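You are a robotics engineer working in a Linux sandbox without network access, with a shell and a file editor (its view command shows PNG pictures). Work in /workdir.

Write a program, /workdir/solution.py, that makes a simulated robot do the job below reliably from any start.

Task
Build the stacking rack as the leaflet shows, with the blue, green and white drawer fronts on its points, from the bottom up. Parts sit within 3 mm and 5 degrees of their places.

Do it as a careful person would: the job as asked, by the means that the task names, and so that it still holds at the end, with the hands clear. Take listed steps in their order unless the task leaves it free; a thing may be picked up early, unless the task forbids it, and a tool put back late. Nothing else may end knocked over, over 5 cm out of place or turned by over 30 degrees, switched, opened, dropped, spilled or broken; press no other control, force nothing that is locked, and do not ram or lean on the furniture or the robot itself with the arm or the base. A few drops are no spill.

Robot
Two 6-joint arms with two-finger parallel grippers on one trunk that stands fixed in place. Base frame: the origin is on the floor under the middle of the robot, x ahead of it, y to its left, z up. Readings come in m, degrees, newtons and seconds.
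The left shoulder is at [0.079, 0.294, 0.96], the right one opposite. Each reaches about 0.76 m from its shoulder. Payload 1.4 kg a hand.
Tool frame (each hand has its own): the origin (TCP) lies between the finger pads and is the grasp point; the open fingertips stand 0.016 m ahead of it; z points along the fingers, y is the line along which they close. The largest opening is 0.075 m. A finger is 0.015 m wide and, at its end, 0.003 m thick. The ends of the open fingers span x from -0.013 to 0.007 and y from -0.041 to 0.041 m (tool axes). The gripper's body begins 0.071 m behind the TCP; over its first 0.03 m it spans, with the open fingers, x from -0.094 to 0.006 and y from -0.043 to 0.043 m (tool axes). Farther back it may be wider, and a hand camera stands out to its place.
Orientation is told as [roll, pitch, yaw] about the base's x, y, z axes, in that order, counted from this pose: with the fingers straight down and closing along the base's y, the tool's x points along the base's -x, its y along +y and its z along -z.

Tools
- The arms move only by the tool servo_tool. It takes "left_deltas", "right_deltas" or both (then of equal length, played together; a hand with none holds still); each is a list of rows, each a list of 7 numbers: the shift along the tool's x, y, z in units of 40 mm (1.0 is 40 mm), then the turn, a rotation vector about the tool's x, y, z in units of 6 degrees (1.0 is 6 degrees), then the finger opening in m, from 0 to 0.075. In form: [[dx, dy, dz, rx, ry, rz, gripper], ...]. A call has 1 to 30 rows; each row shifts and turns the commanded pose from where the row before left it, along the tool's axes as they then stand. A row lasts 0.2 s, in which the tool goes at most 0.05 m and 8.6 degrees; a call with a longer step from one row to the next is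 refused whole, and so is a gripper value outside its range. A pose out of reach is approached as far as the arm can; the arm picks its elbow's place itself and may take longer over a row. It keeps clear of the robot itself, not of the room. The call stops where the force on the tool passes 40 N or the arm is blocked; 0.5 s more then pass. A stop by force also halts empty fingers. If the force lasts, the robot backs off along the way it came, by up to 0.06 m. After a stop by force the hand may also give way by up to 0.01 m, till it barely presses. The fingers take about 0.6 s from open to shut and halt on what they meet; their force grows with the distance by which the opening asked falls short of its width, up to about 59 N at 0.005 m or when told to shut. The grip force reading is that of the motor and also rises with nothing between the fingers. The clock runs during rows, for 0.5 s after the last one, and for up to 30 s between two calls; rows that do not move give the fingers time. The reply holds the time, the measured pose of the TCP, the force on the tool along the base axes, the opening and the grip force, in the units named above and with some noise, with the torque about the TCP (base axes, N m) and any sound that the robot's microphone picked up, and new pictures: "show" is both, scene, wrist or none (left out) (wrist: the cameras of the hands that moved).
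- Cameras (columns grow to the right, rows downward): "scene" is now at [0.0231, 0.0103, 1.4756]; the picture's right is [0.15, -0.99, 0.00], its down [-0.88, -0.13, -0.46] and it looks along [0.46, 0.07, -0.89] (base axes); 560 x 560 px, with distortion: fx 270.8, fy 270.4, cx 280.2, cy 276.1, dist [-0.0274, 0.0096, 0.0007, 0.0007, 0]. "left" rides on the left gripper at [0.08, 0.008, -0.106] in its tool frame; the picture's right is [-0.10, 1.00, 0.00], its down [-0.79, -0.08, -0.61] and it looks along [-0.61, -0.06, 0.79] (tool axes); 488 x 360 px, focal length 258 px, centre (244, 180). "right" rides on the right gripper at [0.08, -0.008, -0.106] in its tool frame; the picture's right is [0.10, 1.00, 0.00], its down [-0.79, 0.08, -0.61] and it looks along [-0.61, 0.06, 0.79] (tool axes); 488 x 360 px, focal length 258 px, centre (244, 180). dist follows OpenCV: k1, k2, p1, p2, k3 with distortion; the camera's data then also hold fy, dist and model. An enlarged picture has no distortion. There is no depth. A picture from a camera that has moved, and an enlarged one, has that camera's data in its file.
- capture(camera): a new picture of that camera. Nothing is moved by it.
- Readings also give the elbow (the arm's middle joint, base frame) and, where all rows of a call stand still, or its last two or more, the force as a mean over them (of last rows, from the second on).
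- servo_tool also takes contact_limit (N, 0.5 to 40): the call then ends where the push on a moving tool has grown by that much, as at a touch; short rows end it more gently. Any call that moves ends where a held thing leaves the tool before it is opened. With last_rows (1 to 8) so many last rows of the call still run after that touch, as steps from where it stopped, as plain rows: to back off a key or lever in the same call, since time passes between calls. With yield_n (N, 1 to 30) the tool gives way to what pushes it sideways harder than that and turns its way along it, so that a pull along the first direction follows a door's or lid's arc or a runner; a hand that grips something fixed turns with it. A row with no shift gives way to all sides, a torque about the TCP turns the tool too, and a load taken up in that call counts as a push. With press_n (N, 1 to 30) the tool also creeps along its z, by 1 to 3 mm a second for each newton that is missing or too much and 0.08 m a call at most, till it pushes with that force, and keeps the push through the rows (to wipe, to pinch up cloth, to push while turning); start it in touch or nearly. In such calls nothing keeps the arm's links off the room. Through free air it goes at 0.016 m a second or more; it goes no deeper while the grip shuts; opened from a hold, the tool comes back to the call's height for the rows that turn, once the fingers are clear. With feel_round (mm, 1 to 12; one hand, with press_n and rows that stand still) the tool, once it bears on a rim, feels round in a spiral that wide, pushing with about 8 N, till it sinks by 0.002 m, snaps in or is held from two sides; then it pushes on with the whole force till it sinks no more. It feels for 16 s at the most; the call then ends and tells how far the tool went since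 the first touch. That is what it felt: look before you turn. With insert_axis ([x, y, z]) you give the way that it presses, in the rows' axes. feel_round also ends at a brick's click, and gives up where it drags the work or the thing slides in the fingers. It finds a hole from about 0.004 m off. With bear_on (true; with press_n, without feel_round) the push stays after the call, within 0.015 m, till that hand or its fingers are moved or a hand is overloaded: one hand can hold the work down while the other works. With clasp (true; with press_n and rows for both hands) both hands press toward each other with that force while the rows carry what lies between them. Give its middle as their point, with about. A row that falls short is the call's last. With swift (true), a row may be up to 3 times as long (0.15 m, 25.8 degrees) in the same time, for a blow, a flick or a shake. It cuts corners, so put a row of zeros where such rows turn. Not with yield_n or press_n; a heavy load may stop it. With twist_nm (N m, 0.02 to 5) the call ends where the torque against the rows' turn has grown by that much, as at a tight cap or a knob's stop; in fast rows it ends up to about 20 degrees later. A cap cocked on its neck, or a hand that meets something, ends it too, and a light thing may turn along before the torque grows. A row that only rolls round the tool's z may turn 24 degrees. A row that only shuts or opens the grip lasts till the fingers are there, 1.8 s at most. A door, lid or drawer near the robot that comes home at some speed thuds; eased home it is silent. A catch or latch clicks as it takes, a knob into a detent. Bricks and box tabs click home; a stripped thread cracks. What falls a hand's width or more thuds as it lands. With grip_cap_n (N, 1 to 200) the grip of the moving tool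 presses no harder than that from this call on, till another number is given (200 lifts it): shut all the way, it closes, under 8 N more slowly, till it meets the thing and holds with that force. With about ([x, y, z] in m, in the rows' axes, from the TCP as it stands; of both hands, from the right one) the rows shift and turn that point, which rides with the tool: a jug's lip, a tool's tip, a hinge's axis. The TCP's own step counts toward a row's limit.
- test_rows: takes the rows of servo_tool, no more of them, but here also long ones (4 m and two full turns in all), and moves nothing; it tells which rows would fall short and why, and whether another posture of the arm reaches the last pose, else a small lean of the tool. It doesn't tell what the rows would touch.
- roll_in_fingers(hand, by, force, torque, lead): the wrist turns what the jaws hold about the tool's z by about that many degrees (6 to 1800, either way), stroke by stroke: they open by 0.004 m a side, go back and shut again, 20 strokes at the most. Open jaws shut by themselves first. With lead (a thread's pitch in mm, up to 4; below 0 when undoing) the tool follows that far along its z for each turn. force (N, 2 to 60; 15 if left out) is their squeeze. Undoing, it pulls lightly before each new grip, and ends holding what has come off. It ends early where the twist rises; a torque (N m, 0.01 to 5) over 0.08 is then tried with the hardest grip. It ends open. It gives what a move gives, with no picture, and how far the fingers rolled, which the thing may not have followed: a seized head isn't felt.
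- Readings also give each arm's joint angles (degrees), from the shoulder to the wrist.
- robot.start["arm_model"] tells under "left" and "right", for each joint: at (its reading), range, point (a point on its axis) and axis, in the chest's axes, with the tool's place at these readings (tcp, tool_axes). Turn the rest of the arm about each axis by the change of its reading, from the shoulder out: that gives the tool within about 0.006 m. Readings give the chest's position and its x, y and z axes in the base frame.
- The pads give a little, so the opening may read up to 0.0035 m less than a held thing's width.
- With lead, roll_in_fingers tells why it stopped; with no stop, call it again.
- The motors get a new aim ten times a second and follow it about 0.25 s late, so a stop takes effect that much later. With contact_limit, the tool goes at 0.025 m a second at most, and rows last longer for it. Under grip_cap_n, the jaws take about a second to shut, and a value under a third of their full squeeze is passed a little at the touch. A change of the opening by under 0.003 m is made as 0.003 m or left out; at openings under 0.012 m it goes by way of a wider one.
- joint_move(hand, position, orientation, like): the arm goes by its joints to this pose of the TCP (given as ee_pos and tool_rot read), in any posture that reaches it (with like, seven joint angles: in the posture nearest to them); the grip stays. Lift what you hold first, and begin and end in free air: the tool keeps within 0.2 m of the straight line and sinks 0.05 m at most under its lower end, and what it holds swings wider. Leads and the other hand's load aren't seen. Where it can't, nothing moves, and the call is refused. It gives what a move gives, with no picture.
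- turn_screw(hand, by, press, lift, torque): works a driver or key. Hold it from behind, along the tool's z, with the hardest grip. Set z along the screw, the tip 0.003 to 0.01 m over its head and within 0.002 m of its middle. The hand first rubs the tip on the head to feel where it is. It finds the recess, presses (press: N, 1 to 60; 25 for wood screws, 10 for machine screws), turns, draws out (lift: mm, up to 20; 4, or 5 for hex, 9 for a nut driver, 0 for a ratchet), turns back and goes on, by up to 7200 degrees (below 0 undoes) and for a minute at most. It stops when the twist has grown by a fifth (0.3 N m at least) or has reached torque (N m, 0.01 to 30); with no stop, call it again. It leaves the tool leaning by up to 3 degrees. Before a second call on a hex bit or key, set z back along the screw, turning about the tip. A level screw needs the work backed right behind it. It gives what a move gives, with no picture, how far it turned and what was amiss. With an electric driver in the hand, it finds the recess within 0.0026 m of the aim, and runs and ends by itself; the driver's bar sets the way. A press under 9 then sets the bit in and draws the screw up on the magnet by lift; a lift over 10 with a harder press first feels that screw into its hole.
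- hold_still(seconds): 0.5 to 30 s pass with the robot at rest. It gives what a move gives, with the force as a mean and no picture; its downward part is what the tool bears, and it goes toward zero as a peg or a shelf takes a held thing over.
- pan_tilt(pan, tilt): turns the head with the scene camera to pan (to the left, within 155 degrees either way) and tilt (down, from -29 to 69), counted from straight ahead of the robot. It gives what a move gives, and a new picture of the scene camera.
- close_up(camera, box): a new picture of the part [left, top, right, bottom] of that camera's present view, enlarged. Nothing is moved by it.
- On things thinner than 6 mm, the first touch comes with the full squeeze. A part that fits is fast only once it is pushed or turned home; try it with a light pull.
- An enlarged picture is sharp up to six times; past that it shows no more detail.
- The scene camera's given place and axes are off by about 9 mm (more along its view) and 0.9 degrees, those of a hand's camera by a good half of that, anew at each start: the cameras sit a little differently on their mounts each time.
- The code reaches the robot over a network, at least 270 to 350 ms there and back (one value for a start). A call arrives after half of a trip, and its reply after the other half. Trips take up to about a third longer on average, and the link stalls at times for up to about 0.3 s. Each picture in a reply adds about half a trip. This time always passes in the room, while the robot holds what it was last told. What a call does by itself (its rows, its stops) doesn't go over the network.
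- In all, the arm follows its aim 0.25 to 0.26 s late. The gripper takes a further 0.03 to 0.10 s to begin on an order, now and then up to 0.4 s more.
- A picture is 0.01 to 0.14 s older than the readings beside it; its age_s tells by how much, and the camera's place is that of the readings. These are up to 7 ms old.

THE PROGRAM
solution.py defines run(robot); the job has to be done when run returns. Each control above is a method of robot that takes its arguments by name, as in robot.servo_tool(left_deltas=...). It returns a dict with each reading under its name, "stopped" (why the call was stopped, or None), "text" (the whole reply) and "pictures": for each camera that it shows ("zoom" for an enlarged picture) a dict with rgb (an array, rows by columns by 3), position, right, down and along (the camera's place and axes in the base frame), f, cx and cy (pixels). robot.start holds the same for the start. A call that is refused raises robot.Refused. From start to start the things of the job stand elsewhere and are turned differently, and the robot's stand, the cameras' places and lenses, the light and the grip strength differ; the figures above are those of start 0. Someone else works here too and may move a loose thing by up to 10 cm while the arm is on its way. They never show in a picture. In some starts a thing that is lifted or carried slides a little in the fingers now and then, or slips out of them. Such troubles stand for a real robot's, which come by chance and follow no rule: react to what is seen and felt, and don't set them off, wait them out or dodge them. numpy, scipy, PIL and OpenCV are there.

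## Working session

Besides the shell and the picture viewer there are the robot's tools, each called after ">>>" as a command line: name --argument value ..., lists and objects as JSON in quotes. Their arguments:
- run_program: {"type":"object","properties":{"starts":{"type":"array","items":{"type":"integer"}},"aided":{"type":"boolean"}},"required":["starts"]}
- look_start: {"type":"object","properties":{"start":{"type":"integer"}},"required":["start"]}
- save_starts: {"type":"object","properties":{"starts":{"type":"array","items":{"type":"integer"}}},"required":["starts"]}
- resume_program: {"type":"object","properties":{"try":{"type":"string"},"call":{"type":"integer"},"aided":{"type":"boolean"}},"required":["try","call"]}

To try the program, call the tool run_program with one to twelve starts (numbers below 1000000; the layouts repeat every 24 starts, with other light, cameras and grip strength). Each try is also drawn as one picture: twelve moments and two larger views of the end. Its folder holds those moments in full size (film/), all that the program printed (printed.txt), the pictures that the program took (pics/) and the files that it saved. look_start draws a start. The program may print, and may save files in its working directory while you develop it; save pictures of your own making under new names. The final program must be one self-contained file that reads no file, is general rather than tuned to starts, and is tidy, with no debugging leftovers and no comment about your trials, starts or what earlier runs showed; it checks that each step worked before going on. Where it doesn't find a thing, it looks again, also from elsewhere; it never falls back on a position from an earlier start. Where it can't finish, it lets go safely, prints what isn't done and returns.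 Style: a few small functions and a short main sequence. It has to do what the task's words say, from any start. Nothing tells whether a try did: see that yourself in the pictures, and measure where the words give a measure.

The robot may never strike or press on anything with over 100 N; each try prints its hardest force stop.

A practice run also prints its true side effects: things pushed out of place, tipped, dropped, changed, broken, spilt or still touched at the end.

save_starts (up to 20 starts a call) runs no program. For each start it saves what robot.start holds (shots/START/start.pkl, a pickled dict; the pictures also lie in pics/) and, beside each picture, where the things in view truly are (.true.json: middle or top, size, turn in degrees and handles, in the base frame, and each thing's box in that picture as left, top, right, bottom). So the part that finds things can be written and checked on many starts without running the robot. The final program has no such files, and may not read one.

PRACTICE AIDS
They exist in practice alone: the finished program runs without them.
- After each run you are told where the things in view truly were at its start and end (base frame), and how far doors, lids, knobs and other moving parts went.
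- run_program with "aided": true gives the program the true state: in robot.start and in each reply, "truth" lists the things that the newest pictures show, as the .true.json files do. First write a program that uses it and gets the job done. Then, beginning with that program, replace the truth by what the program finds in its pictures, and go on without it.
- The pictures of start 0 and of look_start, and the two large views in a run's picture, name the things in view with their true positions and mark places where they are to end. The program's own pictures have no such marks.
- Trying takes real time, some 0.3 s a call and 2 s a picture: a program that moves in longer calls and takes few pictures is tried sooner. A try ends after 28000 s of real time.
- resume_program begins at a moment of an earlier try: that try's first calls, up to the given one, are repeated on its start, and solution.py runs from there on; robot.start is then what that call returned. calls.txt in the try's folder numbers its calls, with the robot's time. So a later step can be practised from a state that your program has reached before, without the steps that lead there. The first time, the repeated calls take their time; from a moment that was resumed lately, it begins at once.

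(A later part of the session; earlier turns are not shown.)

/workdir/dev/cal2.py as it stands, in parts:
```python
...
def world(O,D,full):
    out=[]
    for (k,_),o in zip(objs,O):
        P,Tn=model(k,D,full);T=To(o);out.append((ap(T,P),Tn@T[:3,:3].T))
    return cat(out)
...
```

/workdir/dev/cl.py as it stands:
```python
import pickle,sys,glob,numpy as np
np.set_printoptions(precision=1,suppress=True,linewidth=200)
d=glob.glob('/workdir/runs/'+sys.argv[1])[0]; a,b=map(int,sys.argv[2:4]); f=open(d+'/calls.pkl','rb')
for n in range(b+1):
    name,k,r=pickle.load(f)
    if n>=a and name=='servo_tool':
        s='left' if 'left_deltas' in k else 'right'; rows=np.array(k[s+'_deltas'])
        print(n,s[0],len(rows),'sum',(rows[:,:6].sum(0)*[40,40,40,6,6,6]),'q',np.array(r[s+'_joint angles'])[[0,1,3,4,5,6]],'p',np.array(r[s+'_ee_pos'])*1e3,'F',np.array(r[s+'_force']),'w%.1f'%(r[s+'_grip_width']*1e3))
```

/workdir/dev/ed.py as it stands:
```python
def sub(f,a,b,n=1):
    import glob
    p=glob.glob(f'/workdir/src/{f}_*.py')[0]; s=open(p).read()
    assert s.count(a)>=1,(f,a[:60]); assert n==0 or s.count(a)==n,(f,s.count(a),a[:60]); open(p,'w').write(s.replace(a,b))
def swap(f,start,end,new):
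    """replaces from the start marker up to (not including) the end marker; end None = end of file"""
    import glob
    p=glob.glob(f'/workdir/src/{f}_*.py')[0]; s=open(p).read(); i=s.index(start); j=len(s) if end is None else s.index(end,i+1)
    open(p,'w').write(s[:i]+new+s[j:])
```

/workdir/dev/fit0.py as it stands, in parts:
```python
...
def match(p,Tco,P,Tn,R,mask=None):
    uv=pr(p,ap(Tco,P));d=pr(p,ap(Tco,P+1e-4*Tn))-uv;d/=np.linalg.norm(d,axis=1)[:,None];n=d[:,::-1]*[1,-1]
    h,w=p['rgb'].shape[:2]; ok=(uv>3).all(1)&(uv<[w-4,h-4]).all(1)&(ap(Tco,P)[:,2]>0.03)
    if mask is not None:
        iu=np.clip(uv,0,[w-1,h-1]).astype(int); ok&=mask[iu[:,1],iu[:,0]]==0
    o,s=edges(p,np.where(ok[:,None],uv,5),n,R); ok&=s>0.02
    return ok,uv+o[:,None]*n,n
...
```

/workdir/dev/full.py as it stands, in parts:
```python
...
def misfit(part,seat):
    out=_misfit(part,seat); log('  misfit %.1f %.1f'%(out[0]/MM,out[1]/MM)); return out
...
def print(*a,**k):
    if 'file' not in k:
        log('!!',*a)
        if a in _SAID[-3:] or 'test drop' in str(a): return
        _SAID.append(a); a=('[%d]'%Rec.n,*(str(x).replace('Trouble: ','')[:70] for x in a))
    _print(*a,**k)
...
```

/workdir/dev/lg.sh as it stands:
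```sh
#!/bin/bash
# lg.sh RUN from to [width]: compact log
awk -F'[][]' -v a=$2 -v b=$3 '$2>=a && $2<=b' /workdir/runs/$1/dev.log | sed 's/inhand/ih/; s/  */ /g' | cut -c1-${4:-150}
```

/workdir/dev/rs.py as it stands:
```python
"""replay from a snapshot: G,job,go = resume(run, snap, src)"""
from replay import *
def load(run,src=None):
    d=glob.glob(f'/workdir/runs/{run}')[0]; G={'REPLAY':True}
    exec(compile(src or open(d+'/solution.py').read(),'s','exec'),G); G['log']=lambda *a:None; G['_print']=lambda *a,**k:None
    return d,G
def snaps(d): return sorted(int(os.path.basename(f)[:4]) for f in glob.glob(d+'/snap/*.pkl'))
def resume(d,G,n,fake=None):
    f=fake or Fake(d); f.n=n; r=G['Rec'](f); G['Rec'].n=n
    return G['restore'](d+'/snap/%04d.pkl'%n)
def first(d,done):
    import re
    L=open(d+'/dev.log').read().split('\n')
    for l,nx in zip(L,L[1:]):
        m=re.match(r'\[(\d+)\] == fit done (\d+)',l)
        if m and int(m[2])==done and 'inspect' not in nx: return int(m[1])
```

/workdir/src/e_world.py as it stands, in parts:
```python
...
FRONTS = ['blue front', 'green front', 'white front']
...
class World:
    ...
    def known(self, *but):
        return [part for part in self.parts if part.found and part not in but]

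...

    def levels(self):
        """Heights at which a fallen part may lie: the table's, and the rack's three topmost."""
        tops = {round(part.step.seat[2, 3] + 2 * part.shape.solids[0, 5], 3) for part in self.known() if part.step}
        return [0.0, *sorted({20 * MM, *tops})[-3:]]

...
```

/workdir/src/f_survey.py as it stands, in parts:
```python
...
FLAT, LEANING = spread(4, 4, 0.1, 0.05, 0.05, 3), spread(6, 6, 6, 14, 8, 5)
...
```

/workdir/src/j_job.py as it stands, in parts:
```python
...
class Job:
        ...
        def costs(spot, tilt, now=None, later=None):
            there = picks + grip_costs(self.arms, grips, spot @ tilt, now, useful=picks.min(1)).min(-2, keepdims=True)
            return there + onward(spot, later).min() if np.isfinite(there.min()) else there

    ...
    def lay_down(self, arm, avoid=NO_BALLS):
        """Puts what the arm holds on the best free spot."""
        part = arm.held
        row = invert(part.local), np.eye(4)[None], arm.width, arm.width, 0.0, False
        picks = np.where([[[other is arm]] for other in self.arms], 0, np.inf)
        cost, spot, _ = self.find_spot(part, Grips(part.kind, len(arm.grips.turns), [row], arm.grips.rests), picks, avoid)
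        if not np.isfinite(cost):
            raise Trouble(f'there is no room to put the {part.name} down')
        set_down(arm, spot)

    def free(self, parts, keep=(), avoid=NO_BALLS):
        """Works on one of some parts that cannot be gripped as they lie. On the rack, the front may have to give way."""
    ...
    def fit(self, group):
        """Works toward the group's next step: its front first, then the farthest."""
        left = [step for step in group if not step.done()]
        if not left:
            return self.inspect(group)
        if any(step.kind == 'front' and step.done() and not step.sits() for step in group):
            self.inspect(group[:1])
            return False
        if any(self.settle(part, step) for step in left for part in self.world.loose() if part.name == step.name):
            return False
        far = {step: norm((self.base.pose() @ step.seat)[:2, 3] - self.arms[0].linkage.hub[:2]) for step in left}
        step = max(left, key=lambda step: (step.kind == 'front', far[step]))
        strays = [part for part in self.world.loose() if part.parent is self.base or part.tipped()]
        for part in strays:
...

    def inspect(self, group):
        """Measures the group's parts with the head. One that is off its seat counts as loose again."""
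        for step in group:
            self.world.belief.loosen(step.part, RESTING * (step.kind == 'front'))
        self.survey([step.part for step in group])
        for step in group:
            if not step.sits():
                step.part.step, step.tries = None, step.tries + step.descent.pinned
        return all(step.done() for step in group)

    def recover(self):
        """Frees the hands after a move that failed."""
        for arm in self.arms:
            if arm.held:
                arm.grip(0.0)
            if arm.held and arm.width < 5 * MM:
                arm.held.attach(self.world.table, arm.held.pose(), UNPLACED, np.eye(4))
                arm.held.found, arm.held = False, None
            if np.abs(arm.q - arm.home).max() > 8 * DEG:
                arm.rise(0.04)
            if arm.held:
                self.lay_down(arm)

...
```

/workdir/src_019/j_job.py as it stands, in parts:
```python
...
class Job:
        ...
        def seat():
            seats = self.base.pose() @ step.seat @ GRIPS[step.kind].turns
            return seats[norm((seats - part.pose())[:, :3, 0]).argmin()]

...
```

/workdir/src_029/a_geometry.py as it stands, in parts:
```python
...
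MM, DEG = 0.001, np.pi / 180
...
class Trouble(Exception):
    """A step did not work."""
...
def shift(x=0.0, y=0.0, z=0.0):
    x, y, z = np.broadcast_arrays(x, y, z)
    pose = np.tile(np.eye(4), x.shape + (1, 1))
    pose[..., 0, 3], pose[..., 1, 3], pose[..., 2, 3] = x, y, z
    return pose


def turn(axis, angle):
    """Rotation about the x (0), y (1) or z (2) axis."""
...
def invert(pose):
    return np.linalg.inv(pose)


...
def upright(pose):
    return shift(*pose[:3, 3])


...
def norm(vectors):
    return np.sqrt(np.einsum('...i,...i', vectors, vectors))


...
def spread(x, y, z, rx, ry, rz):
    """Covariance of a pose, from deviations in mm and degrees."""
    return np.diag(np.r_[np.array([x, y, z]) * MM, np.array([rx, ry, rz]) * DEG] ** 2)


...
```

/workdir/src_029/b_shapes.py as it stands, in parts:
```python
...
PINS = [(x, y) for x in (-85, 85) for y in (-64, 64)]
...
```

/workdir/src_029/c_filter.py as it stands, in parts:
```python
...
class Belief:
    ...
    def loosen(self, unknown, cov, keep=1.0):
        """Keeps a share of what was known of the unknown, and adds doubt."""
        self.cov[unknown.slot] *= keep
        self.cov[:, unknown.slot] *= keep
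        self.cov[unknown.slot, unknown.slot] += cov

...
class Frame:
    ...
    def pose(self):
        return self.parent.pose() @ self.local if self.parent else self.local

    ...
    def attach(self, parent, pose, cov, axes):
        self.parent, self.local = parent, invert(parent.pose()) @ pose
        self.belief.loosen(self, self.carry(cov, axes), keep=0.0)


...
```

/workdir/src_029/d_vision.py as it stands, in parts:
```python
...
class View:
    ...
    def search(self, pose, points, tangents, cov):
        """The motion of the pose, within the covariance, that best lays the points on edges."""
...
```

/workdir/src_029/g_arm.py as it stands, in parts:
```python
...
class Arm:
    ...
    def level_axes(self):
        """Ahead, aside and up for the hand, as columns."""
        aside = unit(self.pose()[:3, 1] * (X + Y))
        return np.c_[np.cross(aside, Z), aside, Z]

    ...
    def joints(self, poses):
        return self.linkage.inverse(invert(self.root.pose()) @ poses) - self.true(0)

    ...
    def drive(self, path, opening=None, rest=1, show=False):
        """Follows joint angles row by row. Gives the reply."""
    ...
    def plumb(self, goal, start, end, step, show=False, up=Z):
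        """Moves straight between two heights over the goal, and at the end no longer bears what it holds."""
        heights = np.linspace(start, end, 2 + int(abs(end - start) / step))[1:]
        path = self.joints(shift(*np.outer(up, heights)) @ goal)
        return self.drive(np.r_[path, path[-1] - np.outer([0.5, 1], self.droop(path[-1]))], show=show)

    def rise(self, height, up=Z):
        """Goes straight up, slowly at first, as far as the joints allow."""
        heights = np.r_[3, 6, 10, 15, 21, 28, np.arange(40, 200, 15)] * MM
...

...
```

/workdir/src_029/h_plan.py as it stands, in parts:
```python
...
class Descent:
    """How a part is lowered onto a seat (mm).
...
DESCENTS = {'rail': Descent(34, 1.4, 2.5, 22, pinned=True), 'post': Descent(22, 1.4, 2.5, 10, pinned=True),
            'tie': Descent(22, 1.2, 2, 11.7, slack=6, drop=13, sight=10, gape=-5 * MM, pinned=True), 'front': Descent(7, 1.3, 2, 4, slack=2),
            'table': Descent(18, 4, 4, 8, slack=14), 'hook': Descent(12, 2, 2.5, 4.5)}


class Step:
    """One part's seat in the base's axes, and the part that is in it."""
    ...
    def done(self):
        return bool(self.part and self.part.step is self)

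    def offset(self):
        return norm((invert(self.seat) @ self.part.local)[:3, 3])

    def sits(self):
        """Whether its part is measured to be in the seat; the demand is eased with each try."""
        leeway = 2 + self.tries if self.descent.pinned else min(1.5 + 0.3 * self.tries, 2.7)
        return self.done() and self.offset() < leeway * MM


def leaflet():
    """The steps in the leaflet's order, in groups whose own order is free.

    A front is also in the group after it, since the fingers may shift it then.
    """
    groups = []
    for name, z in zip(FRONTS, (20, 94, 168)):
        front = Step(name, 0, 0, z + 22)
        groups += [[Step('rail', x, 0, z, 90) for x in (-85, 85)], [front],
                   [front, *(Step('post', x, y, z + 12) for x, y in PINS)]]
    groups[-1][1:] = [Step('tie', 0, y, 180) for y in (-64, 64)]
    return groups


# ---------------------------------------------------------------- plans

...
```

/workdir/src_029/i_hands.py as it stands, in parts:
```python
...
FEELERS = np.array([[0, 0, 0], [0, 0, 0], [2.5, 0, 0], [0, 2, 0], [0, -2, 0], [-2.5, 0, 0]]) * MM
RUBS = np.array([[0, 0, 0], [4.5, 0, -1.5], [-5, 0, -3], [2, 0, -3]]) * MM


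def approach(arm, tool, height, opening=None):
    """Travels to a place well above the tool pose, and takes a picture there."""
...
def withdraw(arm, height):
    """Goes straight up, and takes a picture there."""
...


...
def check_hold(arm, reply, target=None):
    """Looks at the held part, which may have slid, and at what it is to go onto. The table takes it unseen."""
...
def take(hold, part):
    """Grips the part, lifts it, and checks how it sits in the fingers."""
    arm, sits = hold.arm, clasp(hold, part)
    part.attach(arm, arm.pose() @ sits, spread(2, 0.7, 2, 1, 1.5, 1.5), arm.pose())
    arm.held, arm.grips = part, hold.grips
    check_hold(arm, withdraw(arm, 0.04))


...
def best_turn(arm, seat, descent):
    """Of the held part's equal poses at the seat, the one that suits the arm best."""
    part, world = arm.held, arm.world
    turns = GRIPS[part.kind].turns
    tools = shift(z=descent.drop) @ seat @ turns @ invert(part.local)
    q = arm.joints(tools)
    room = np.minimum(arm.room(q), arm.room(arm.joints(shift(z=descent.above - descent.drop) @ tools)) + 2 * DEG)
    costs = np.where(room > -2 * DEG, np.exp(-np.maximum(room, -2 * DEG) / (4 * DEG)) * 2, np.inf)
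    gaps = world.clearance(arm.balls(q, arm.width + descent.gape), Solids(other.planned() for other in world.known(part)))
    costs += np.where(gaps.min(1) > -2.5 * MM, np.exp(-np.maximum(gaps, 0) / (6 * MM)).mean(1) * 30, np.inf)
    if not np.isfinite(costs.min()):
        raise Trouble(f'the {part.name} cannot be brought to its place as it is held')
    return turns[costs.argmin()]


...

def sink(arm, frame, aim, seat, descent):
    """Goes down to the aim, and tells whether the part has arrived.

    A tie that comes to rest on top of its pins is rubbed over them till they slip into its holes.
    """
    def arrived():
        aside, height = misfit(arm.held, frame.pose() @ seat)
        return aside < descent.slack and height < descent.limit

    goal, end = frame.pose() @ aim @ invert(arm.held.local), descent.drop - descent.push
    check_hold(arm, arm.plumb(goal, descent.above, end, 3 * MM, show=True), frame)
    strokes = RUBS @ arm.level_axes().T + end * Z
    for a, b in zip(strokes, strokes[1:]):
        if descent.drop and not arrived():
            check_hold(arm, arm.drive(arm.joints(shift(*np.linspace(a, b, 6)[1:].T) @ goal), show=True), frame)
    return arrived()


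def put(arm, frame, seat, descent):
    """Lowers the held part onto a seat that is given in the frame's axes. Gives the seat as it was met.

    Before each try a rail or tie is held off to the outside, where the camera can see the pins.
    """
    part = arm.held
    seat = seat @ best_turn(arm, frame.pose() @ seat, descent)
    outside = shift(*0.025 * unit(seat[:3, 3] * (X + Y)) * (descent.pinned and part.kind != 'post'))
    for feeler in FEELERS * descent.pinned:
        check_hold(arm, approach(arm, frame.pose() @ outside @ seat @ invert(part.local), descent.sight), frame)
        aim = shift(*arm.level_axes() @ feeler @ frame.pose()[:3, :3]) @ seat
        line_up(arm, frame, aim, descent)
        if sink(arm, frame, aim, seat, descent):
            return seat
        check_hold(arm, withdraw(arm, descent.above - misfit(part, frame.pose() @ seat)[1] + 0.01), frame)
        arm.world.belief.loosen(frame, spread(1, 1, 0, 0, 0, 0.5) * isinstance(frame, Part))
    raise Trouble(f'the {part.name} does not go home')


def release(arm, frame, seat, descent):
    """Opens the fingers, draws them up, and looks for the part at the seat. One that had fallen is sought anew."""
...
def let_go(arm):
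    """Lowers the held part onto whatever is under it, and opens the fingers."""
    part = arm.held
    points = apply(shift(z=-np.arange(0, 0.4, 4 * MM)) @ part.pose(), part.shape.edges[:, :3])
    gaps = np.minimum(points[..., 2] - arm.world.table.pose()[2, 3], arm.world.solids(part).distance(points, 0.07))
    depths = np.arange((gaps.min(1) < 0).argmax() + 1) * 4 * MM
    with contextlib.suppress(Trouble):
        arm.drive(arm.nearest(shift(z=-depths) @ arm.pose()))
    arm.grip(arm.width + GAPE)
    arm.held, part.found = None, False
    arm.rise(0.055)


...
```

```bash
cd /workdir/dev; cat > vc.sh <<'E'
#!/bin/bash
# vc.sh RUN from to: misfit vectors and the posts' shares
awk -F'[][]' -v a=$2 -v b=$3 '$2>=a && $2<=b' /workdir/runs/$1/dev.log | python3 -c "
import sys,re
po=''
for l in sys.stdin:
    if ' see ' in l: po=' '.join(x[2:] for x in re.findall(r'po\d+:[\d.]+',l)[:4]).replace('0.','.')
    if 'VEC' in l: print(re.sub(' +',' ',l.strip()).replace('VEC ',''),po)
    if '!!' in l or '>>' in l: print(l.strip()[:100])
"
E
chmod +x vc.sh; ./vc.sh '030*244' 217 290; echo; ./vc.sh '030*250' 674 722; echo; ./vc.sh '030*249' 233 260
```

```text
[217] >> put ra6 [0.56 0.3  0.83] t=502
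[219] [ 0.7 26.4 -5.5 -0.2 -2. ] 18:.85 19:.92 13:.84 16:.72
[220] [-1.6 0.1 30.5 0. 0.4] 19:.90 18:.80
[221] [ 0.9 -0.9 35. -0.1 -0.2] 18:.80 19:.91
[222] [ 3.3 2.6 28.5 0.2 -0.5] 19:.90 18:.87
[224] [ 5.5 5.1 -29.5 0.3 -0.4] 18:.84 19:.91 16:.72
[226] [ 5. 26. -8. -0.2 -1.3] 18:.86 19:.91 13:.77
[227] [-0.2 1.9 34. 0.2 0.2] 19:.88 18:.86
[228] [ 0.6 -0.9 34.8 -0.1 -0.1] 19:.90 18:.89
[229] [ 3.4 3.5 28.9 0.4 -0.6] 19:.89 18:.89
[231] [ 3. 3. -31.8 0.4 -0.2] 18:.85 19:.91
[233] [ 4. 24.3 -7.4 -0.3 -0.6] 18:.86 19:.90
[234] [ 4.7 0.3 -36.7 -0.1 -0.1] 19:.90 18:.88
[235] [ 2.2 -0.1 32.3 -0.1 -0.2] 19:.89 18:.86
[236] [ 4.3 3.5 28.7 0.4 -0.5] 19:.89 18:.87
[238] [ 4.3 4.2 -32.1 0.4 -0.1] 19:.91 18:.89 16:.74
[240] [-0.3 22.6 -8.4 0. -0.3] 18:.88 19:.89 16:.86
[241] [-0.7 3.4 34.6 0.3 0.1] 19:.87 18:.89
[242] [-0.6 1.7 33.7 -0.1 0.3] 19:.91 18:.88
[243] [ 1.4 4.2 22.1 0.1 5.7] 19:.88 18:.87
[245] [ 1.3 3.1 31.4 0.1 5.9] 19:.88 18:.88 16:.78
[247] [-0.3 25.1 -7.5 -0.3 -0.3] 19:.90 18:.88 16:.59
[248] [ -1.4 -1.2 -36.3 -0.3 -0.2] 19:.87 18:.87 16:.92
[249] [ 1. -2.3 33.1 0.2 -0.2] 19:.86 18:.87 16:.90
[250] [ 3.4 3. 21.9 0.6 5.2] 19:.88 18:.90
[252] [ 2.8 1.6 28.7 0.3 5.6] 19:.88 18:.89 16:.65
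[254] [ -0.1 24.6 -10.7 0.1 -0.1] 19:.88 18:.85 16:.89
[255] [-1.3 -0.1 33.3 0.1 0.2] 19:.90 18:.90 16:.97
[256] [ 2.7 4.1 25.7 1.9 -3.3] 18:.91 19:.94 16:.48
[258] [ 3.8 3.4 32.2 0.7 -2.8] 18:.84 19:.91 16:.93
[258] !! Trouble: the rail does not go home.
[260] >> put ra6 [0.49 0.63 0.74] t=604
[264] >> release width 25.1 t=618
[274] >> clasp left ra6 cost 0.3 skew 0 pitch 34 at [0.49 0.63 0.74] grip [-4.  0. 20.] head -0 t=0
[281] >> put ra6 [0.56 0.3  0.83] t=649
[283] [ -5.2 27. -15.1 0.7 0.5] 19:.90 18:.85 16:.91
[284] [-2.4 -3.3 29.9 0. 0.6] 19:.88 18:.88 16:.88
[285] [ 1.4 1.4 -36. 0.2 -0.3] 19:.89 18:.89 16:.79
[286] [ 0.5 0.7 35.6 0.1 -0.1] 19:.88 18:.91 16:.86
[287] [ 0.1 0.8 -0.2 0.3 -0.2] 18:.90 19:.90 16:.77
[287] >> release width 24.8 t=669
[290] >> clasp left ra8 cost 0.2 skew 0 pitch 18 at [0.49 0.   0.74] grip [ 1.  0. 20.] head -0 t=67

[674] >> put ra9 [0.42 0.23 0.91] t=1741
[677] [-1.5 -0.2 27. 0.1 0.3] 18:.79 12:.92
[678] [ 0.1 0.9 33.7 -0.1 0.1] 18:.80 12:.92 13:.85
[679] [10.1 6.9 35.4 -0.7 -4.4] 18:.45 12:.91 13:.10
[681] [10.2 5.7 37.1 -0.6 -4.2] 18:.76 12:.94 13:.83
[684] [ 1.3 1.7 36.5 0. -0. ] 18:.79 12:.91 13:.87
[685] [-0.7 -0.8 27.8 0.2 0.3] 18:.80 12:.95
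[686] [-1.1 -1.5 30.9 0.1 0.1] 18:.77 12:.89
[687] [ 0.6 0.4 38.3 0.2 -0.2] 18:.84 12:.89 13:.87
[688] [ 1.7 -0. 36. 0. -0.2] 18:.78 12:.91 13:.86
[689] [-1.1 1. 30. 0.3 0.2] 18:.73 12:.92
[690] [ 5.4 6.5 25.8 -0.1 -3.6] 18:.41 12:.92 13:.70
[692] [ 5.1 6. 36.1 -0.2 -3.5] 18:.75 12:.95 13:.79
[695] [ 0.8 2. 31. -0.1 0.1] 18:.78 12:.93
[696] [ 3.2 -0.1 34. 0.1 0.1] 18:.81 12:.92 13:.90
[697] [13.4 5.6 35.1 -0.3 -4.5] 18:.44 12:.95 13:.65
[699] [15.1 6.3 39.1 -0.2 -4.9] 18:.77 12:.93 13:.87
[702] [ 1.2 3.1 34.1 -0.1 0.1] 18:.81 12:.93 13:.82
[703] [-2.1 1.1 31.7 0.2 -0.1] 18:.76 12:.92
[704] [ 0.9 1.7 38.8 0.1 -0.4] 18:.84 12:.94 13:.86
[705] [-0.8 2.9 34.1 -0.2 0.1] 18:.81 12:.94 13:.86
[706] [13.9 8.7 35.7 -0.5 -5.1] 18:.42 12:.92 13:.07
[708] [13.7 9.5 38.3 -0.2 -5.2] 18:.79 12:.93 13:.74
[711] [-0.7 -1. 29.5 0.2 0.4] 18:.80 12:.90
[712] [ 0.6 -3. 33.3 -0.1 -0. ] 18:.74 12:.93 13:.83
[713] [ 7.3 3.3 25.6 -0.1 -3.5] 18:.35 12:.93
[715] [ 8.1 4.7 39. 0.1 -3.5] 18:.83 12:.94 13:.85
[718] [-1.8 -0. 35.2 0. 0.1] 18:.84 12:.94 13:.96
[719] [-1.9 -0.7 1.3 -0.1 -0.5] 18:.72 12:.94
[719] >> release width 24.8 t=1856

[233] >> put ra10 [0.52 0.03 0.83] t=572
[235] [ -2.7 -27.7 -8.4 -0.5 -0.2] 14:.87 13:.93
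[236] [ 1.4 2.4 31.5 -0.3 0. ] 13:.88
[237] [ 0.7 -1.1 36.7 0.1 -0.2] 13:.88 14:.59
[238] [-1.4 -0.2 31.8 -0.1 0.2] 13:.85
[239] [-0.5 1.7 32.3 0.2 0.2] 13:.84
[240] [-0.7 -0.5 35.9 -0.1 -0.1] 13:.89
[241] [ 7.1 -4.3 25.3 -0.1 -3.1] 13:.91 14:.83
[243] [ 6.7 -4.9 35.6 -0.2 -3. ] 13:.91 14:.89
[245] [ 3.2 -21.6 -8.9 0.5 -0.3] 14:.85 13:.95
[246] [ 0.3 -1.1 36.6 -0.1 0.2] 13:.87 14:.88
[247] [ 6.8 -4.4 24.6 -0.1 -3.6] 13:.91 14:.84
[249] [ 6.6 -5. 34.5 -0.2 -3.7] 13:.89 14:.87
[251] [ 0.5 -22.3 -15. 0. -0.2] 14:.84 13:.94
[252] [ 3.1 -1.7 33.8 -0.2 -0.3] 13:.88 14:.85
[253] [ 2.4 1.6 32. 0.4 0.2] 13:.84
[254] [ 2.1 -0.8 33.2 -0.3 -0. ] 13:.87
[255] [ 0.6 -0.7 0.1 -0.2 -0.2] 12:.64 13:.90 14:.64
[255] >> release width 24.8 t=631
[260] >> clasp right ra6 cost 0.7 skew 0 pitch 48 at [ 0.63 -0.09  0.74] grip [-28.   0.  19.] head 
```

```bash
cd /workdir/dev; python3 - <<'E'
from ed import *
sub('i','''RUBS = np.array([[0, 0, 0], [4.5, 0, -1.5], [-5, 0, -3], [2, 0, -3]]) * MM
''','''RUBS = np.array([[0, 0, 0], [4.5, 0, -1.5], [-5, 0, -3], [2, 0, -3]]) * MM
SPIRAL = turn(2, np.arange(21) * 45 * DEG)[:, :3, 0] * np.linspace(6.5, 0, 21)[:, None] * MM
BEARING, THREADED = 19 * MM, 24.5 * MM  # over its seat: the aim at which a rail bears lightly, and where the pins are in
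''')
swap('i','def sink(','def put(','''def thread(arm, frame, goal, seat):
    """Lets a rail bear lightly on its pins, and circles it there till they are in its holes. Tells whether they are."""
    def threaded():
        return misfit(arm.held, frame.pose() @ seat)[1] < THREADED

    check_hold(arm, arm.plumb(goal, DESCENTS['rail'].above, BEARING, 3 * MM, show=True), frame)
    centre = BEARING * Z
    for _ in range(4):
        if threaded():
            return True
        centre -= 0.6 * (arm.held.pose() - frame.pose() @ seat)[:3, 3] * (X + Y) + 1.5 * MM * Z
        check_hold(arm, arm.drive(arm.joints(shift(*(centre + SPIRAL).T) @ goal), show=True), frame)
    return threaded()


def sink(arm, frame, aim, seat, descent):
    """Goes down to the aim, and tells whether the part has arrived.

    A tie that comes to rest on top of its pins is rubbed over them till they slip into its holes.
    """
    def arrived():
        aside, height = misfit(arm.held, frame.pose() @ seat)
        return aside < descent.slack and height < descent.limit

    goal, start, end = frame.pose() @ aim @ invert(arm.held.local), descent.above, descent.drop - descent.push
    if descent is DESCENTS['rail']:
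        if not thread(arm, frame, goal, seat):
            return False
        start = BEARING
    check_hold(arm, arm.plumb(goal, start, end, 3 * MM, show=True), frame)
    strokes = RUBS @ arm.level_axes().T + end * Z
    for a, b in zip(strokes, strokes[1:]):
        if descent.drop and not arrived():
            check_hold(arm, arm.drive(arm.joints(shift(*np.linspace(a, b, 6)[1:].T) @ goal), show=True), frame)
    return arrived()


''')
E
cat > fs.py <<'E'
import re,glob,sys,numpy as np
R=[]
for d in sorted(sum((glob.glob('/workdir/runs/'+p) for p in sys.argv[1:]),[])):
    w=None
    for l in open(d+'/dev.log'):
        m=re.match(r'\[(\d+)\] FRONT (\w+) (\w+) \[(.*?)\] true \[(.*?)\]',l)
        if not m: continue
        e,t=np.array(m[4].split(),float),np.array(m[5].split(),float)
        if m[2]=='wrist': w=e
        elif w is not None and np.abs(t).max()<9 and m[3]!='wh3': R.append((*w,*e,*t))
R=np.array(R); print(len(R))
for i,a in enumerate('xy'):
    for k,n in ((0,'wrist'),(2,'head')):
        e,t=R[:,k+i],R[:,4+i]; ok=np.abs(e-t)<3; s=np.polyfit(e[ok],t[ok],1); print(a,n,'true~est',s.round(2),'sd',np.std((t-e)[ok]).round(2),'outliers',(~ok).sum(),'sd true',t.std().round(2))
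E
python3 fs.py '02[3-9]*' '030*'; grep -h "bl1" ../runs/030_start241/dev.log | grep "FRONT" 
```

```text
223
x wrist true~est [ 1.01 -0.04] sd 0.54 outliers 4 sd true 1.11
x head true~est [ 1.03 -0.12] sd 0.45 outliers 0 sd true 1.11
y wrist true~est [0.79 0.13] sd 0.6 outliers 2 sd true 0.84
y head true~est [ 0.9  -0.15] sd 0.43 outliers 0 sd true 0.84
[135] FRONT wrist bl1 [-1.5 -0.5] true [-2.8 -0.7]
[142] FRONT head bl1 [-1.6 -0.8] true [-2.8 -0.7]
[214] FRONT wrist bl1 [-1.7 -0.7] true [-2.8 -0.6]
[222] FRONT head bl1 [-1.6 -0.5] true [-2.8 -0.6]
[261] FRONT wrist bl1 [-1.8 -0.5] true [-2.8 -0.6]
[269] FRONT head bl1 [-1.8 -0.5] true [-2.8 -0.6]
```

```bash
cd /workdir/dev; python3 - <<'E'
from ed import *
sub('e','''    def levels(self):''','''    def covered(self, part):
        """Whether it is a front on the rack with a rail above it, so that it can be lifted only a little."""
        x, y, z = (invert(self.base.pose()) @ part.pose())[:3, 3]
        rails = [other.step.seat[2, 3] for other in self.known() if other.kind == 'rail' and other.step]
        return part.kind == 'front' and np.hypot(x, y) < 0.06 and z + 0.03 < max(rails, default=0)

    def levels(self):''')
sub('h','''            'tie': Descent(22, 1.2, 2, 11.7, slack=6, drop=13, sight=10, gape=-5 * MM, pinned=True), 'front': Descent(7, 1.3, 2, 4, slack=2),
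''','''            'tie': Descent(22, 1.2, 2, 11.7, slack=6, drop=13, sight=10, gape=-5 * MM, pinned=True),
            'front': Descent(7, 1.3, 2, 4, slack=2), 'covered': Descent(7, 1.3, 2, 4, slack=2, sight=8),
''')
swap('h','    def offset(self):','# ---------------------------------------------------------------- plans','''    def offset(self):
        """How far its part is off the seat; a front's turn counts, too."""
        pose = invert(self.seat) @ self.part.local
        return max(norm(pose[:3, 3]), 0.035 * abs(pose[1, 0]) * (self.kind == 'front'))


def leaflet():
    """The steps in the leaflet's order, in groups whose own order is free.

    A front is also in the two groups after it, since the work on those may shift it.
    """
    groups, below = [], []
    for name, z in zip(FRONTS, (20, 94, 168)):
        front = Step(name, 0, 0, z + 22)
        groups += [[*below, *(Step('rail', x, 0, z, 90) for x in (-85, 85))], [front],
                   [front, *(Step('post', x, y, z + 12) for x, y in PINS)]]
        below = [front]
    groups[-1][1:] = [Step('tie', 0, y, 180) for y in (-64, 64)]
    return groups


''')
sub('i',"    check_hold(arm, withdraw(arm, 0.04))","    check_hold(arm, withdraw(arm, 0.015 if arm.world.covered(part) else 0.04))")
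sub('i','''    if not np.isfinite(costs.min()):
        raise Trouble(f'the {part.name} cannot be brought''','''    costs[((seat @ turns)[..., 0] @ part.pose()[:, 0] < 0) & world.covered(part)] = np.inf
    if not np.isfinite(costs.min()):
        raise Trouble(f'the {part.name} cannot be brought''')
sub('i','''    arm.held, part.found = None, False
    arm.rise(0.055)''','''    part.attach(arm.world.base, part.pose(), LEANING / 4, upright(part.pose()))
    arm.held = None
    arm.rise(0.055)''')
sub('j',"step.done() and not step.sits() for","step.done() and not self.sits(step) for")
sub('j',"            if not step.sits():","            if not self.sits(step):")
sub('j','''    def inspect(self, group):''','''    def sits(self, step):
        """Whether the step's part is measured to be in its seat; the demand is eased with each try, and under rails."""
        if not step.done():
            return False
        eased = 0.3 * step.tries + self.world.covered(step.part)
        return step.offset() < (2 + step.tries if step.descent.pinned else min(1.5 + eased, 2.7)) * MM

    def inspect(self, group):''')
sub('j','''        part = arm.held
        self.world.belief.loosen(self.base, spread(0.4, 0.4, 0, 0, 0, 0.15))
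        release(arm, self.base, put(arm, self.base, step.seat, step.descent), step.descent)
''','''        part = arm.held
        descent = DESCENTS['covered'] if self.world.covered(part) else step.descent
        self.world.belief.loosen(self.base, spread(0.4, 0.4, 0, 0, 0, 0.15))
        release(arm, self.base, put(arm, self.base, step.seat, descent), descent)
''')
sub('j','''            if np.abs(arm.q - arm.home).max() > 8 * DEG:
                arm.rise(0.04)''','''            if arm.held and self.world.covered(arm.held):
                let_go(arm)
            if np.abs(arm.q - arm.home).max() > 8 * DEG:
                arm.rise(0.04)''')
E
./lg.sh '030*249' 406 440 130 | sed 's/ see cam[0-9.]*mm.[0-9.]*//; s/po[0-9]*:[0-9.]* //g' | cut -c1-110; python3 cl.py '030*249' 421 425 | cut -c1-170; python3 cl.py '030*249' 475 478 | cut -c1-170;  SC=0.9 COLS=3 python3 rv.py '030*249' 417 421 422 473 474 475
```

```text
[406] >> clasp left ti4 cost 3.8 skew 0 pitch 42 at [0.35 0.16 0.74] grip [-78. 0. 19.] head -0 t=1032
[409] ti5:0.83 ba0:0.88 ra11:0.82 gr2:0.79 ra10:0.84 bl1:0.89 ra6:0.83 ra8:0.89 *t
[410] ti5:0.82 ra11:0.77 bl1:0.92 ra10:0.85 ba0:0.13 ra6:0.81 *ti4:0.71
[411] ti5:0.80 ra11:0.77 bl1:0.92 ra10:0.84 ba0:0.41 ra6:0.92 *ti4:0.66
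[415] ti5:0.84 ra11:0.81 ba0:0.49 bl1:0.90 ra10:0.79 ra6:0.83 *ti4:0.97 ih [-2.4 -
[415] >> pull ra7 [0.03 0. ] [-0.11 0.11 -0. ] t=1055
[415] >> put ti4 [0.71 0.15 0.77] t=1055
[417] ra7:0.92 ra9:0.86 ra10:0.82 bl1:0.85 ba0:0.98 *ti4:0.96 ih [-0.4 0. 0.6 -0.1 0.4 0. ]
[418] ra7:0.92 ra9:0.81 ba0:0.97 *ti4:0.96 ih [-0.3 0.2 0.2 -0.1 0.2 -0.1]
[418] misfit 4.7 7.3
[419] ra7:0.95 ra9:0.78 ba0:0.97 *ti4:0.97 ih [-0. 0.2 0.2 0. 0.1 -0.1]
[419] misfit 1.0 16.3
[420] ra7:0.93 ra9:0.86 ba0:0.98 *ti4:0.97 ih [-0. 0.1 0. -0. 0. -0.1]
[420] misfit 1.4 15.8
[421] ra7:0.93 ra9:0.80 ba0:0.91 *ti4:0.96 ih [-0.1 0.1 0. -0. 0. -0.1]
[421] misfit 1.0 14.1
[422] ra7:0.94 ra9:0.85 ba0:0.97 *ti4:0.97 ih [-0.1 0.1 0.2 0. 0.2 -0. ]
[422] misfit 4.5 -0.3
[424] >> put ti4 [0.51 0.43 0.74] t=1086
[426] wh3:0.99 *ti4:0.91 ih [-0.1 -0. 0.5 -0. 0.5 0. ]
[427] *ti4:0.91 ih [-0.1 0. 0.5 0. 0.3 0. ]
[427] misfit 0.6 20.7
[428] *ti4:0.89 ih [-0. 0. 0.6 -0. 0.4 -0. ]
[428] misfit 2.9 -0.1
[428] >> release width 23.1 t=1099
[431] wh3:0.97 *ti4:0.84
[431] == survey done 15
[438] ti5:0.87 ra7:0.11 wh3:0.98 ra8:0.91 gr2:0.96 ti4:0.93 ba0:0.87 bl1:0.91 po15
[438] == seek done 15
421 l 9 sum [ 1.1 -0.4  1.2  0.1  0.2 -0.1] q [  7.1  71.4  31.   47.   72.3 -29.5] p [662.3 194.2 825.4] F [ 1.9  0.2 -0.1] w23.1
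422 l 8 sum [10.8 -0.8 13.6  0.   0.2 -0.3] q [  7.1  70.7  36.6  41.3  72.  -29.4] p [664.6 194.  808.5] F [ 5.2 -0.8 -0.2] w23.1
423 l 29 sum [133.8  19.2 -91.8  -0.7   0.8   0.6] q [ -6.1  42.   91.   21.5  67.1 -42.2] p [551.  315.  803.2] F [ 2.6  0.9 -1.1] w23.1
424 l 9 sum [-28.6   1.1 -41.9   0.3   0.4  -0.3] q [ -5.9  37.6  85.9  31.5  67.  -42.1] p [551.1 313.1 853.7] F [ 3.8  1.  -2.1] w23.1
425 l 21 sum [ 79.3  39.3   4.7 -46.   -7.4 -85.4] q [  0.9  26.4 118.6   4.3 122.4  48.5] p [481.1 354.9 815.4] F [-0.3  0.7  1.3] w23.1
475 l 9 sum [ 1.9 -0.2  1.3  0.2  0.1 -0.3] q [  6.4  63.6  46.9  38.8  71.7 -29.7] p [649.  202.2 822.9] F [ 2.2 -0.7  0.2] w22.8
476 l 8 sum [11.  -1.5 12.8  0.1  0.4 -0.1] q [  6.4  64.1  49.1  35.9  71.8 -29.6] p [649.1 202.7 809.9] F [-1.5  0.9 -1. ] w22.8
477 l 29 sum [133.1  19.  -92.1  -0.7   0.4   0.4] q [ -7.3  39.6  95.6  19.6  66.3 -43.3] p [537.4 321.5 802.5] F [ 2.1 -0.3 -0.2] w22.8
478 l 9 sum [-29.4   1.8 -41.7   0.2   0.4  -0. ] q [ -7.3  34.6  91.   29.6  66.5 -43.4] p [535.9 321.9 853.1] F [ 0.2 -0.8 -1.5] w22.8
DIVERGED at 429 servo_tool servo_tool
```

View /workdir/v/a.png

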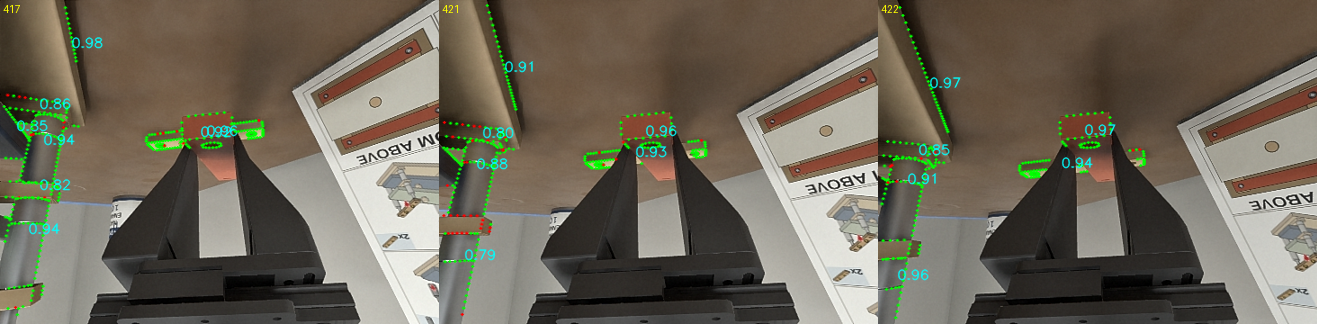

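```bash
cd /workdir/dev; cat > pl.py <<'E'
from rs import *
import re
for d in sorted(sum((glob.glob('/workdir/runs/'+p) for p in sys.argv[1:]),[])):
    if not os.path.exists(d+'/dev.log'): continue
    L=[l for l in open(d+'/dev.log') if '>> pull' in l or re.search(r'>> clasp \w+ ti',l) or 'misfit' in l or '>> put' in l]
    if not any('>> pull' in l for l in L): continue
    d,G=load(os.path.basename(d)); S=snaps(d)
    if not S: continue
    G['Rec'].me=None
    for i,l in enumerate(L):
        m=re.match(r'\[(\d+)\] >> pull ra(\d+) \[(.*?)\] \[(.*?)\]',l)
        if not m: continue
        n,k=int(m[1]),int(m[2]); pt=np.array(m[3].split(),float); way=np.array(m[4].split(),float)
        try:
            a=G['restore'](d+'/snap/%04d.pkl'%max(s for s in S if s<=n)).world.parts[k].pose()
            later=[s for s in S if s>n][:2]; b=[G['restore'](d+'/snap/%04d.pkl'%s).world.parts[k].pose() for s in later]
        except Exception as e: print(d[-12:],n,'?',repr(e)[:40]); continue
        mis=[]
        for x in L[i+2:]:
            if 'misfit' not in x: break
            mis=x.split()[-2:]
        P=lambda T:(T@G['shift'](np.sign(pt[0])*.0285))[:2,3]
        u=way[:2]/np.linalg.norm(way[:2]); ang=np.degrees(np.arccos(np.clip(u@a[:2,0]*np.sign(pt[0]),-1,1)))
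        cl=[x for x in L[:i] if 'clasp' in x][-1].split()
        print(d[-12:].replace('_start',':'),n,cl[3][0],'p'+cl[10],'at',a[:2,3].round(2),'len %.0f angle %.0f'%(np.linalg.norm(way)*1e3,ang),'mis',*mis,'got',*['%.0f/t%.0f'%((P(T)-P(a))@u*1e3,np.degrees(np.arccos(T[2,2].clip(-1,1)))) for T in b])
E
python3 pl.py '01[7-9]*' '02*' '030*' 2>&1 | cut -c1-150; sed -n 1,101p ../src/b_shapes.py | grep -n -A14 "def rail\|def tie\|^SHAPES" | head -70
```

```text
019:120 428 l p34 at [0.76 0.19] len 100 angle 98 mis 3.5 2.2 got 94/t0 168/t0
019:125 381 l p34 at [0.76 0.23] len 100 angle 65 mis 4.1 3.0 got 74/t0 264/t0
019:125 425 l p34 at [0.77 0.07] len 158 angle 43 mis 1.6 -2.5 got 57/t0 57/t0
019:127 384 l p34 at [0.7  0.07] len 104 angle 82 mis 7.0 2.9 got 111/t0 97/t0
019:129 407 r p48 at [0.75 0.08] len 161 angle 24 mis 1.0 2.6 got 38/t0 112/t0
019:129 434 r p48 at [0.72 0.07] len 103 angle 22 mis 2.8 1.6 got 75/t0 152/t0
019:130 414 r p48 at [0.7  0.12] len 94 angle 17 mis 2.5 0.9 got 86/t0 415/t0
019:130 475 r p48 at [ 0.77 -0.16] len 165 angle 83 mis 3.2 1.9 got 141/t0 266/t0
021:144 448 l p34 at [0.76 0.18] len 54 angle 67 mis 13.2 9.5 got -3/t0 4/t0
021:144 520 l p34 at [0.77 0.18] len 98 angle 62 mis 8.5 13.1 got 8/t0 290/t0
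021:146 396 l p34 at [0.7  0.05] len 95 angle 76 mis 7.3 1.9 got 90/t0 52/t0
021:149 445 l p42 at [0.75 0.23] len 100 angle 65 mis 1.0 -3.0 got 85/t0 259/t0
021:149 489 l p42 at [0.76 0.08] len 158 angle 44 mis 1.2 -1.9 got 156/t0 399/t0
021:151 394 l p34 at [0.69 0.08] len 104 angle 82 mis 1.9 -0.9 got 87/t0 343/t0
021:152 490 r p42 at [ 0.79 -0.14] len 165 angle 54 mis 3.1 -0.3 got 74/t0 295/t0
021:153 387 r p48 at [0.76 0.08] len 157 angle 26 mis 2.4 0.4 got 159/t0 51/t0
021:153 439 r p42 at [0.71 0.06] len 103 angle 22 mis 4.1 -0.1 got 48/t0 134/t0
021:154 384 r p34 at [ 0.77 -0.18] len 163 angle 80 mis 2.1 -2.1 got 125/t0 57/t0
021:154 434 r p48 at [0.7 0.1] len 103 angle 19 mis got 0/t0 101/t0
021:154 454 r p48 at [0.7 0.1] len 103 angle 19 mis 2.9 1.9 got 101/t0 105/t0
021:154 487 r p26 at [0.61 0.05] len 45 angle 40 mis 2.9 -5.6 got 50/t0 -40/t0
027:168 451 l p34 at [0.76 0.18] len 100 angle 98 mis 3.3 0.7 got 94/t0 166/t0
027:170 431 l p34 at [0.71 0.06] len 104 angle 78 mis 4.3 2.2 got 66/t0 48/t0
027:173 404 l p42 at [0.75 0.24] len 100 angle 65 mis 1.1 -0.9 got 73/t0 263/t0
027:173 446 r p48 at [0.76 0.08] len 161 angle 5 mis 5.0 2.7 got 158/t0 174/t0
027:175 370 l p34 at [0.7  0.09] len 104 angle 81 mis 4.6 2.7 got 96/t0 347/t0
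027:176 422 r p42 at [ 0.79 -0.15] len 165 angle 54 mis 1.8 -1.3 got 136/t0 72/t0
027:177 371 l p42 at [0.75 0.08] len 156 angle 82 mis 2.4 0.7 got 147/t0 53/t0
027:177 395 l p26 at [0.65 0.18] len 98 angle 56 mis got -90/t0 -179/t0
027:177 422 r p48 at [0.72 0.11] len 161 angle 6 mis 2.6 2.2 got 152/t0 152/t0
027:178 372 r p34 at [ 0.78 -0.16] len 165 angle 83 mis 3.8 1.5 got 44/t0 83/t0
027:178 400 r p26 at [ 0.74 -0.17] len 102 angle 68 mis 1.4 0.1 got 39/t0 200/t0
027:178 444 r p48 at [0.71 0.12] len 94 angle 17 mis 1.7 1.6 got 91/t0 178/t0
029:216 569 l p34 at [0.76 0.19] len 54 angle 67 mis got -0/t0 36/t0
029:216 590 l p34 at [0.76 0.19] len 51 angle 34 mis 0.7 -0.7 got 43/t0 333/t0
029:218 548 l p34 at [0.7  0.05] len 95 angle 77 mis 1.5 -3.1 got 35/t0 351/t0
029:223 444 l p34 at [0.7  0.07] len 104 angle 82 mis 4.5 2.9 got 100/t0 345/t0
030:240 434 l p34 at [0.75 0.18] len 100 angle 98 mis 4.1 2.0 got 94/t0 166/t0
030:242 439 l p34 at [0.71 0.05] len 95 angle 77 mis 3.7 -0.8 got 96/t0 349/t0
030:245 436 l p34 at [0.75 0.24] len 100 angle 65 mis 0.4 -2.5 got 93/t0 261/t0
030:245 478 l p42 at [0.76 0.09] len 158 angle 44 mis 0.5 -1.3 got 153/t0 401/t0
030:247 373 l p34 at [0.7  0.08] len 104 angle 81 mis 4.6 2.2 got 97/t0 346/t0
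030:248 453 r p42 at [ 0.79 -0.15] len 165 angle 54 mis 3.9 -0.2 got 158/t0 193/t0
030:249 415 l p42 at [0.75 0.08] len 156 angle 82 mis 4.5 -0.3 got 18/t0 169/t0
030:249 470 l p42 at [0.74 0.09] len 156 angle 75 mis 1.5 0.6 got 151/t0 42/t0
030:249 504 l p34 at [0.71 0.11] len 163 angle 68 mis 2.2 -3.8 got 52/t177 49/t176
030:250 374 r p34 at [ 0.77 -0.16] len 165 angle 83 mis 4.4 3.0 got 148/t0 44/t0
030:250 409 r p26 at [ 0.73 -0.17] len 102 angle 70 mis 3.0 -0.8 got 35/t0 44/t178
030:250 496 r p48 at [0.71 0.12] len 94 angle 17 mis 3.7 2.3 got 92/t0 93/t0
030:250 537 r p42 at [0.62 0.08] len 98 angle 40 mis got 0/t0 -0/t0
030:250 563 r p34 at [0.62 0.08] len 98 angle 40 mis 1.3 14.3 got -0/t0 36/t0
030:250 591 r p26 at [0.62 0.08] len 50 angle 64 mis 4.3 -4.7 got 48/t0 13/t0
86:SHAPES = {
87-    'base': Shape([slab(230, 176, 20), *(rod(x, y, 20, 48, 5) for x, y in PINS)],
88-                  [*rounded(slab_edges(230, 176, 20, 2), 2), *(edge for x, y in PINS for edge in pin_edges(x, y, 20, 48))]),
89-    'rail': Shape([slab(158, 26, 12), *(rod(x, 0, 12, 22, 5) for x in POINTS)],
90-                  [*slab_edges(158, 26, 12), *hole_edges(-64), *hole_edges(64),
91-                   *(edge for x in POINTS for edge in point_edges(x))]),
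92-    'tie': Shape([slab(200, 25, 12)], [*slab_edges(200, 25, 12), *hole_edges(-85), *hole_edges(85)]),
93-    'post': Shape([rod(0, 0, 0, 62, 11), rod(0, 0, 62, 90, 5)],
94-                  [*barrel_edges(0, 0, 0, 62, 11), ring_edge(0, 0, 0, 11, -90, 0), ring_edge(0, 0, 19, 11, 0, 0),
95-                   ring_edge(0, 0, 62, 11, 0, 90), *pin_edges(0, 0, 62, 90)]),
96-    'front': Shape([slab(240, 90, 18), rod(0, 0, 18, 42, 11)],
97-                   [*rounded(slab_edges(240, 90, 18, 2), 2), *rounded([ring_edge(0, 0, 38.2, 7.9, 0, 90)], 3),
98-                    *barrel_edges(0, 0, 29, 39, 10.9), ring_edge(0, 0, 18, 8, 0, 0)]),
99-}
100-TIPPED = {'rail': [tipped(0, angle, 6, height) for angle, height in ((90, 13), (-90, 13), (138.5, 13), (-138.5, 13), (180, 16))],
```

```bash
cd /workdir/dev; grep -n -A8 "def point_edges" ../src/b_shapes.py; cat build.py; python3 - <<'E'
import pickle
f=open('/workdir/runs/030_start250/calls.pkl','rb')
for n in range(415): c=pickle.load(f)
print([o for o in c[2]['truth'] if 'rail' in o['name'] or 'tie' in o['name']][:2])
E
ls ../runs/030_start250/snap | tr '\n' ' '; ls ../runs/030_start249/snap | tr '\n' ' '; ls ../runs/030_start246/snap | tr '\n' ' ';  ls ../runs/030_start244/snap | tr '\n' ' '
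```

```text
50:def point_edges(x):
51-    corners = np.array([X, Y, -X, -Y])
52-    return frustum_edges(8.1 * corners + [x, 0, 12], 1.7 * corners + [x, 0, 22])
53-
54-
55-def hole_edges(x):
56-    return [ring_edge(x, 0, 12, 5.4, 90, 90), ring_edge(x, 0, 0, 5.4, -90, -90)]
57-
58-
import sys
from lib import source
s=source()
for f in sys.argv[1:]: s+=open('/workdir/dev/'+f).read()
open('/workdir/solution.py','w').write(s)
[{'name': 'pointed rail', 'centre': [0.501, 0.084, 0.771], 'size': [0.026, 0.158, 0.022], 'yaw': -63.0, 'tilt': 0, 'foot_top_z': [0.76, 0.782]}, {'name': 'pointed rail', 'centre': [0.502, 0.084, 0.845], 'size': [0.026, 0.158, 0.022], 'yaw': -63.0, 'tilt': 0, 'foot_top_z': [0.834, 0.856]}]
0030.pkl 0044.pkl 0077.pkl 0093.pkl 0109.pkl 0116.pkl 0130.pkl 0137.pkl 0154.pkl 0172.pkl 0191.pkl 0209.pkl 0217.pkl 0232.pkl 0250.pkl 0257.pkl 0273.pkl 0280.pkl 0297.pkl 0305.pkl 0321.pkl 0341.pkl 0358.pkl 0366.pkl 0390.pkl 0401.pkl 0430.pkl 0447.pkl 0470.pkl 0488.pkl 0517.pkl 0529.pkl 0555.pkl 0583.pkl 0604.pkl 0615.pkl 0631.pkl 0647.pkl 0663.pkl 0722.pkl 0730.pkl 0746.pkl 0753.pkl 0772.pkl 0779.pkl 0795.pkl 0813.pkl 0820.pkl 0838.pkl 0030.pkl 0056.pkl 0069.pkl 0087.pkl 0102.pkl 0109.pkl 0123.pkl 0130.pkl 0145.pkl 0161.pkl 0178.pkl 0194.pkl 0202.pkl 0217.pkl 0225.pkl 0258.pkl 0279.pkl 0287.pkl 0304.pkl 0311.pkl 0328.pkl 0346.pkl 0364.pkl 0380.pkl 0388.pkl 0404.pkl 0462.pkl 0485.pkl 0496.pkl 0525.pkl 0531.pkl 0537.pkl 0543.pkl 0549.pkl 0555.pkl 0561.pkl 0567.pkl 0573.pkl 0579.pkl 0030.pkl 0045.pkl 0079.pkl 0103.pkl 0125.pkl 0132.pkl 0149.pkl 0156.pkl 0173.pkl 0191.pkl 0210.pkl 0226.pkl 0234.pkl 0250.pkl 0270.pkl 0277.pkl 0294.pkl 0301.pkl 0318.pkl 0337.pkl 0352.pkl 0370.pkl 0393.pkl 0401.pkl 0422.pkl 0477.pkl 0484.pkl 0500.pkl 0507.pkl 0537.pkl 0544.pkl 0558.pkl 0575.pkl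 0582.pkl 0598.pkl 0030.pkl 0044.pkl 0077.pkl 0094.pkl 0109.pkl 0116.pkl 0131.pkl 0138.pkl 0156.pkl 0171.pkl 0185.pkl 0202.pkl 0209.pkl 0274.pkl 0290.pkl 0306.pkl 0313.pkl 0328.pkl 0335.pkl 0353.pkl 0372.pkl 0389.pkl 0407.pkl 0414.pkl 0433.pkl 0450.pkl 0468.pkl 0475.pkl 0493.pkl 0500.pkl 0520.pkl 0527.pkl 0542.pkl 0557.pkl 
```

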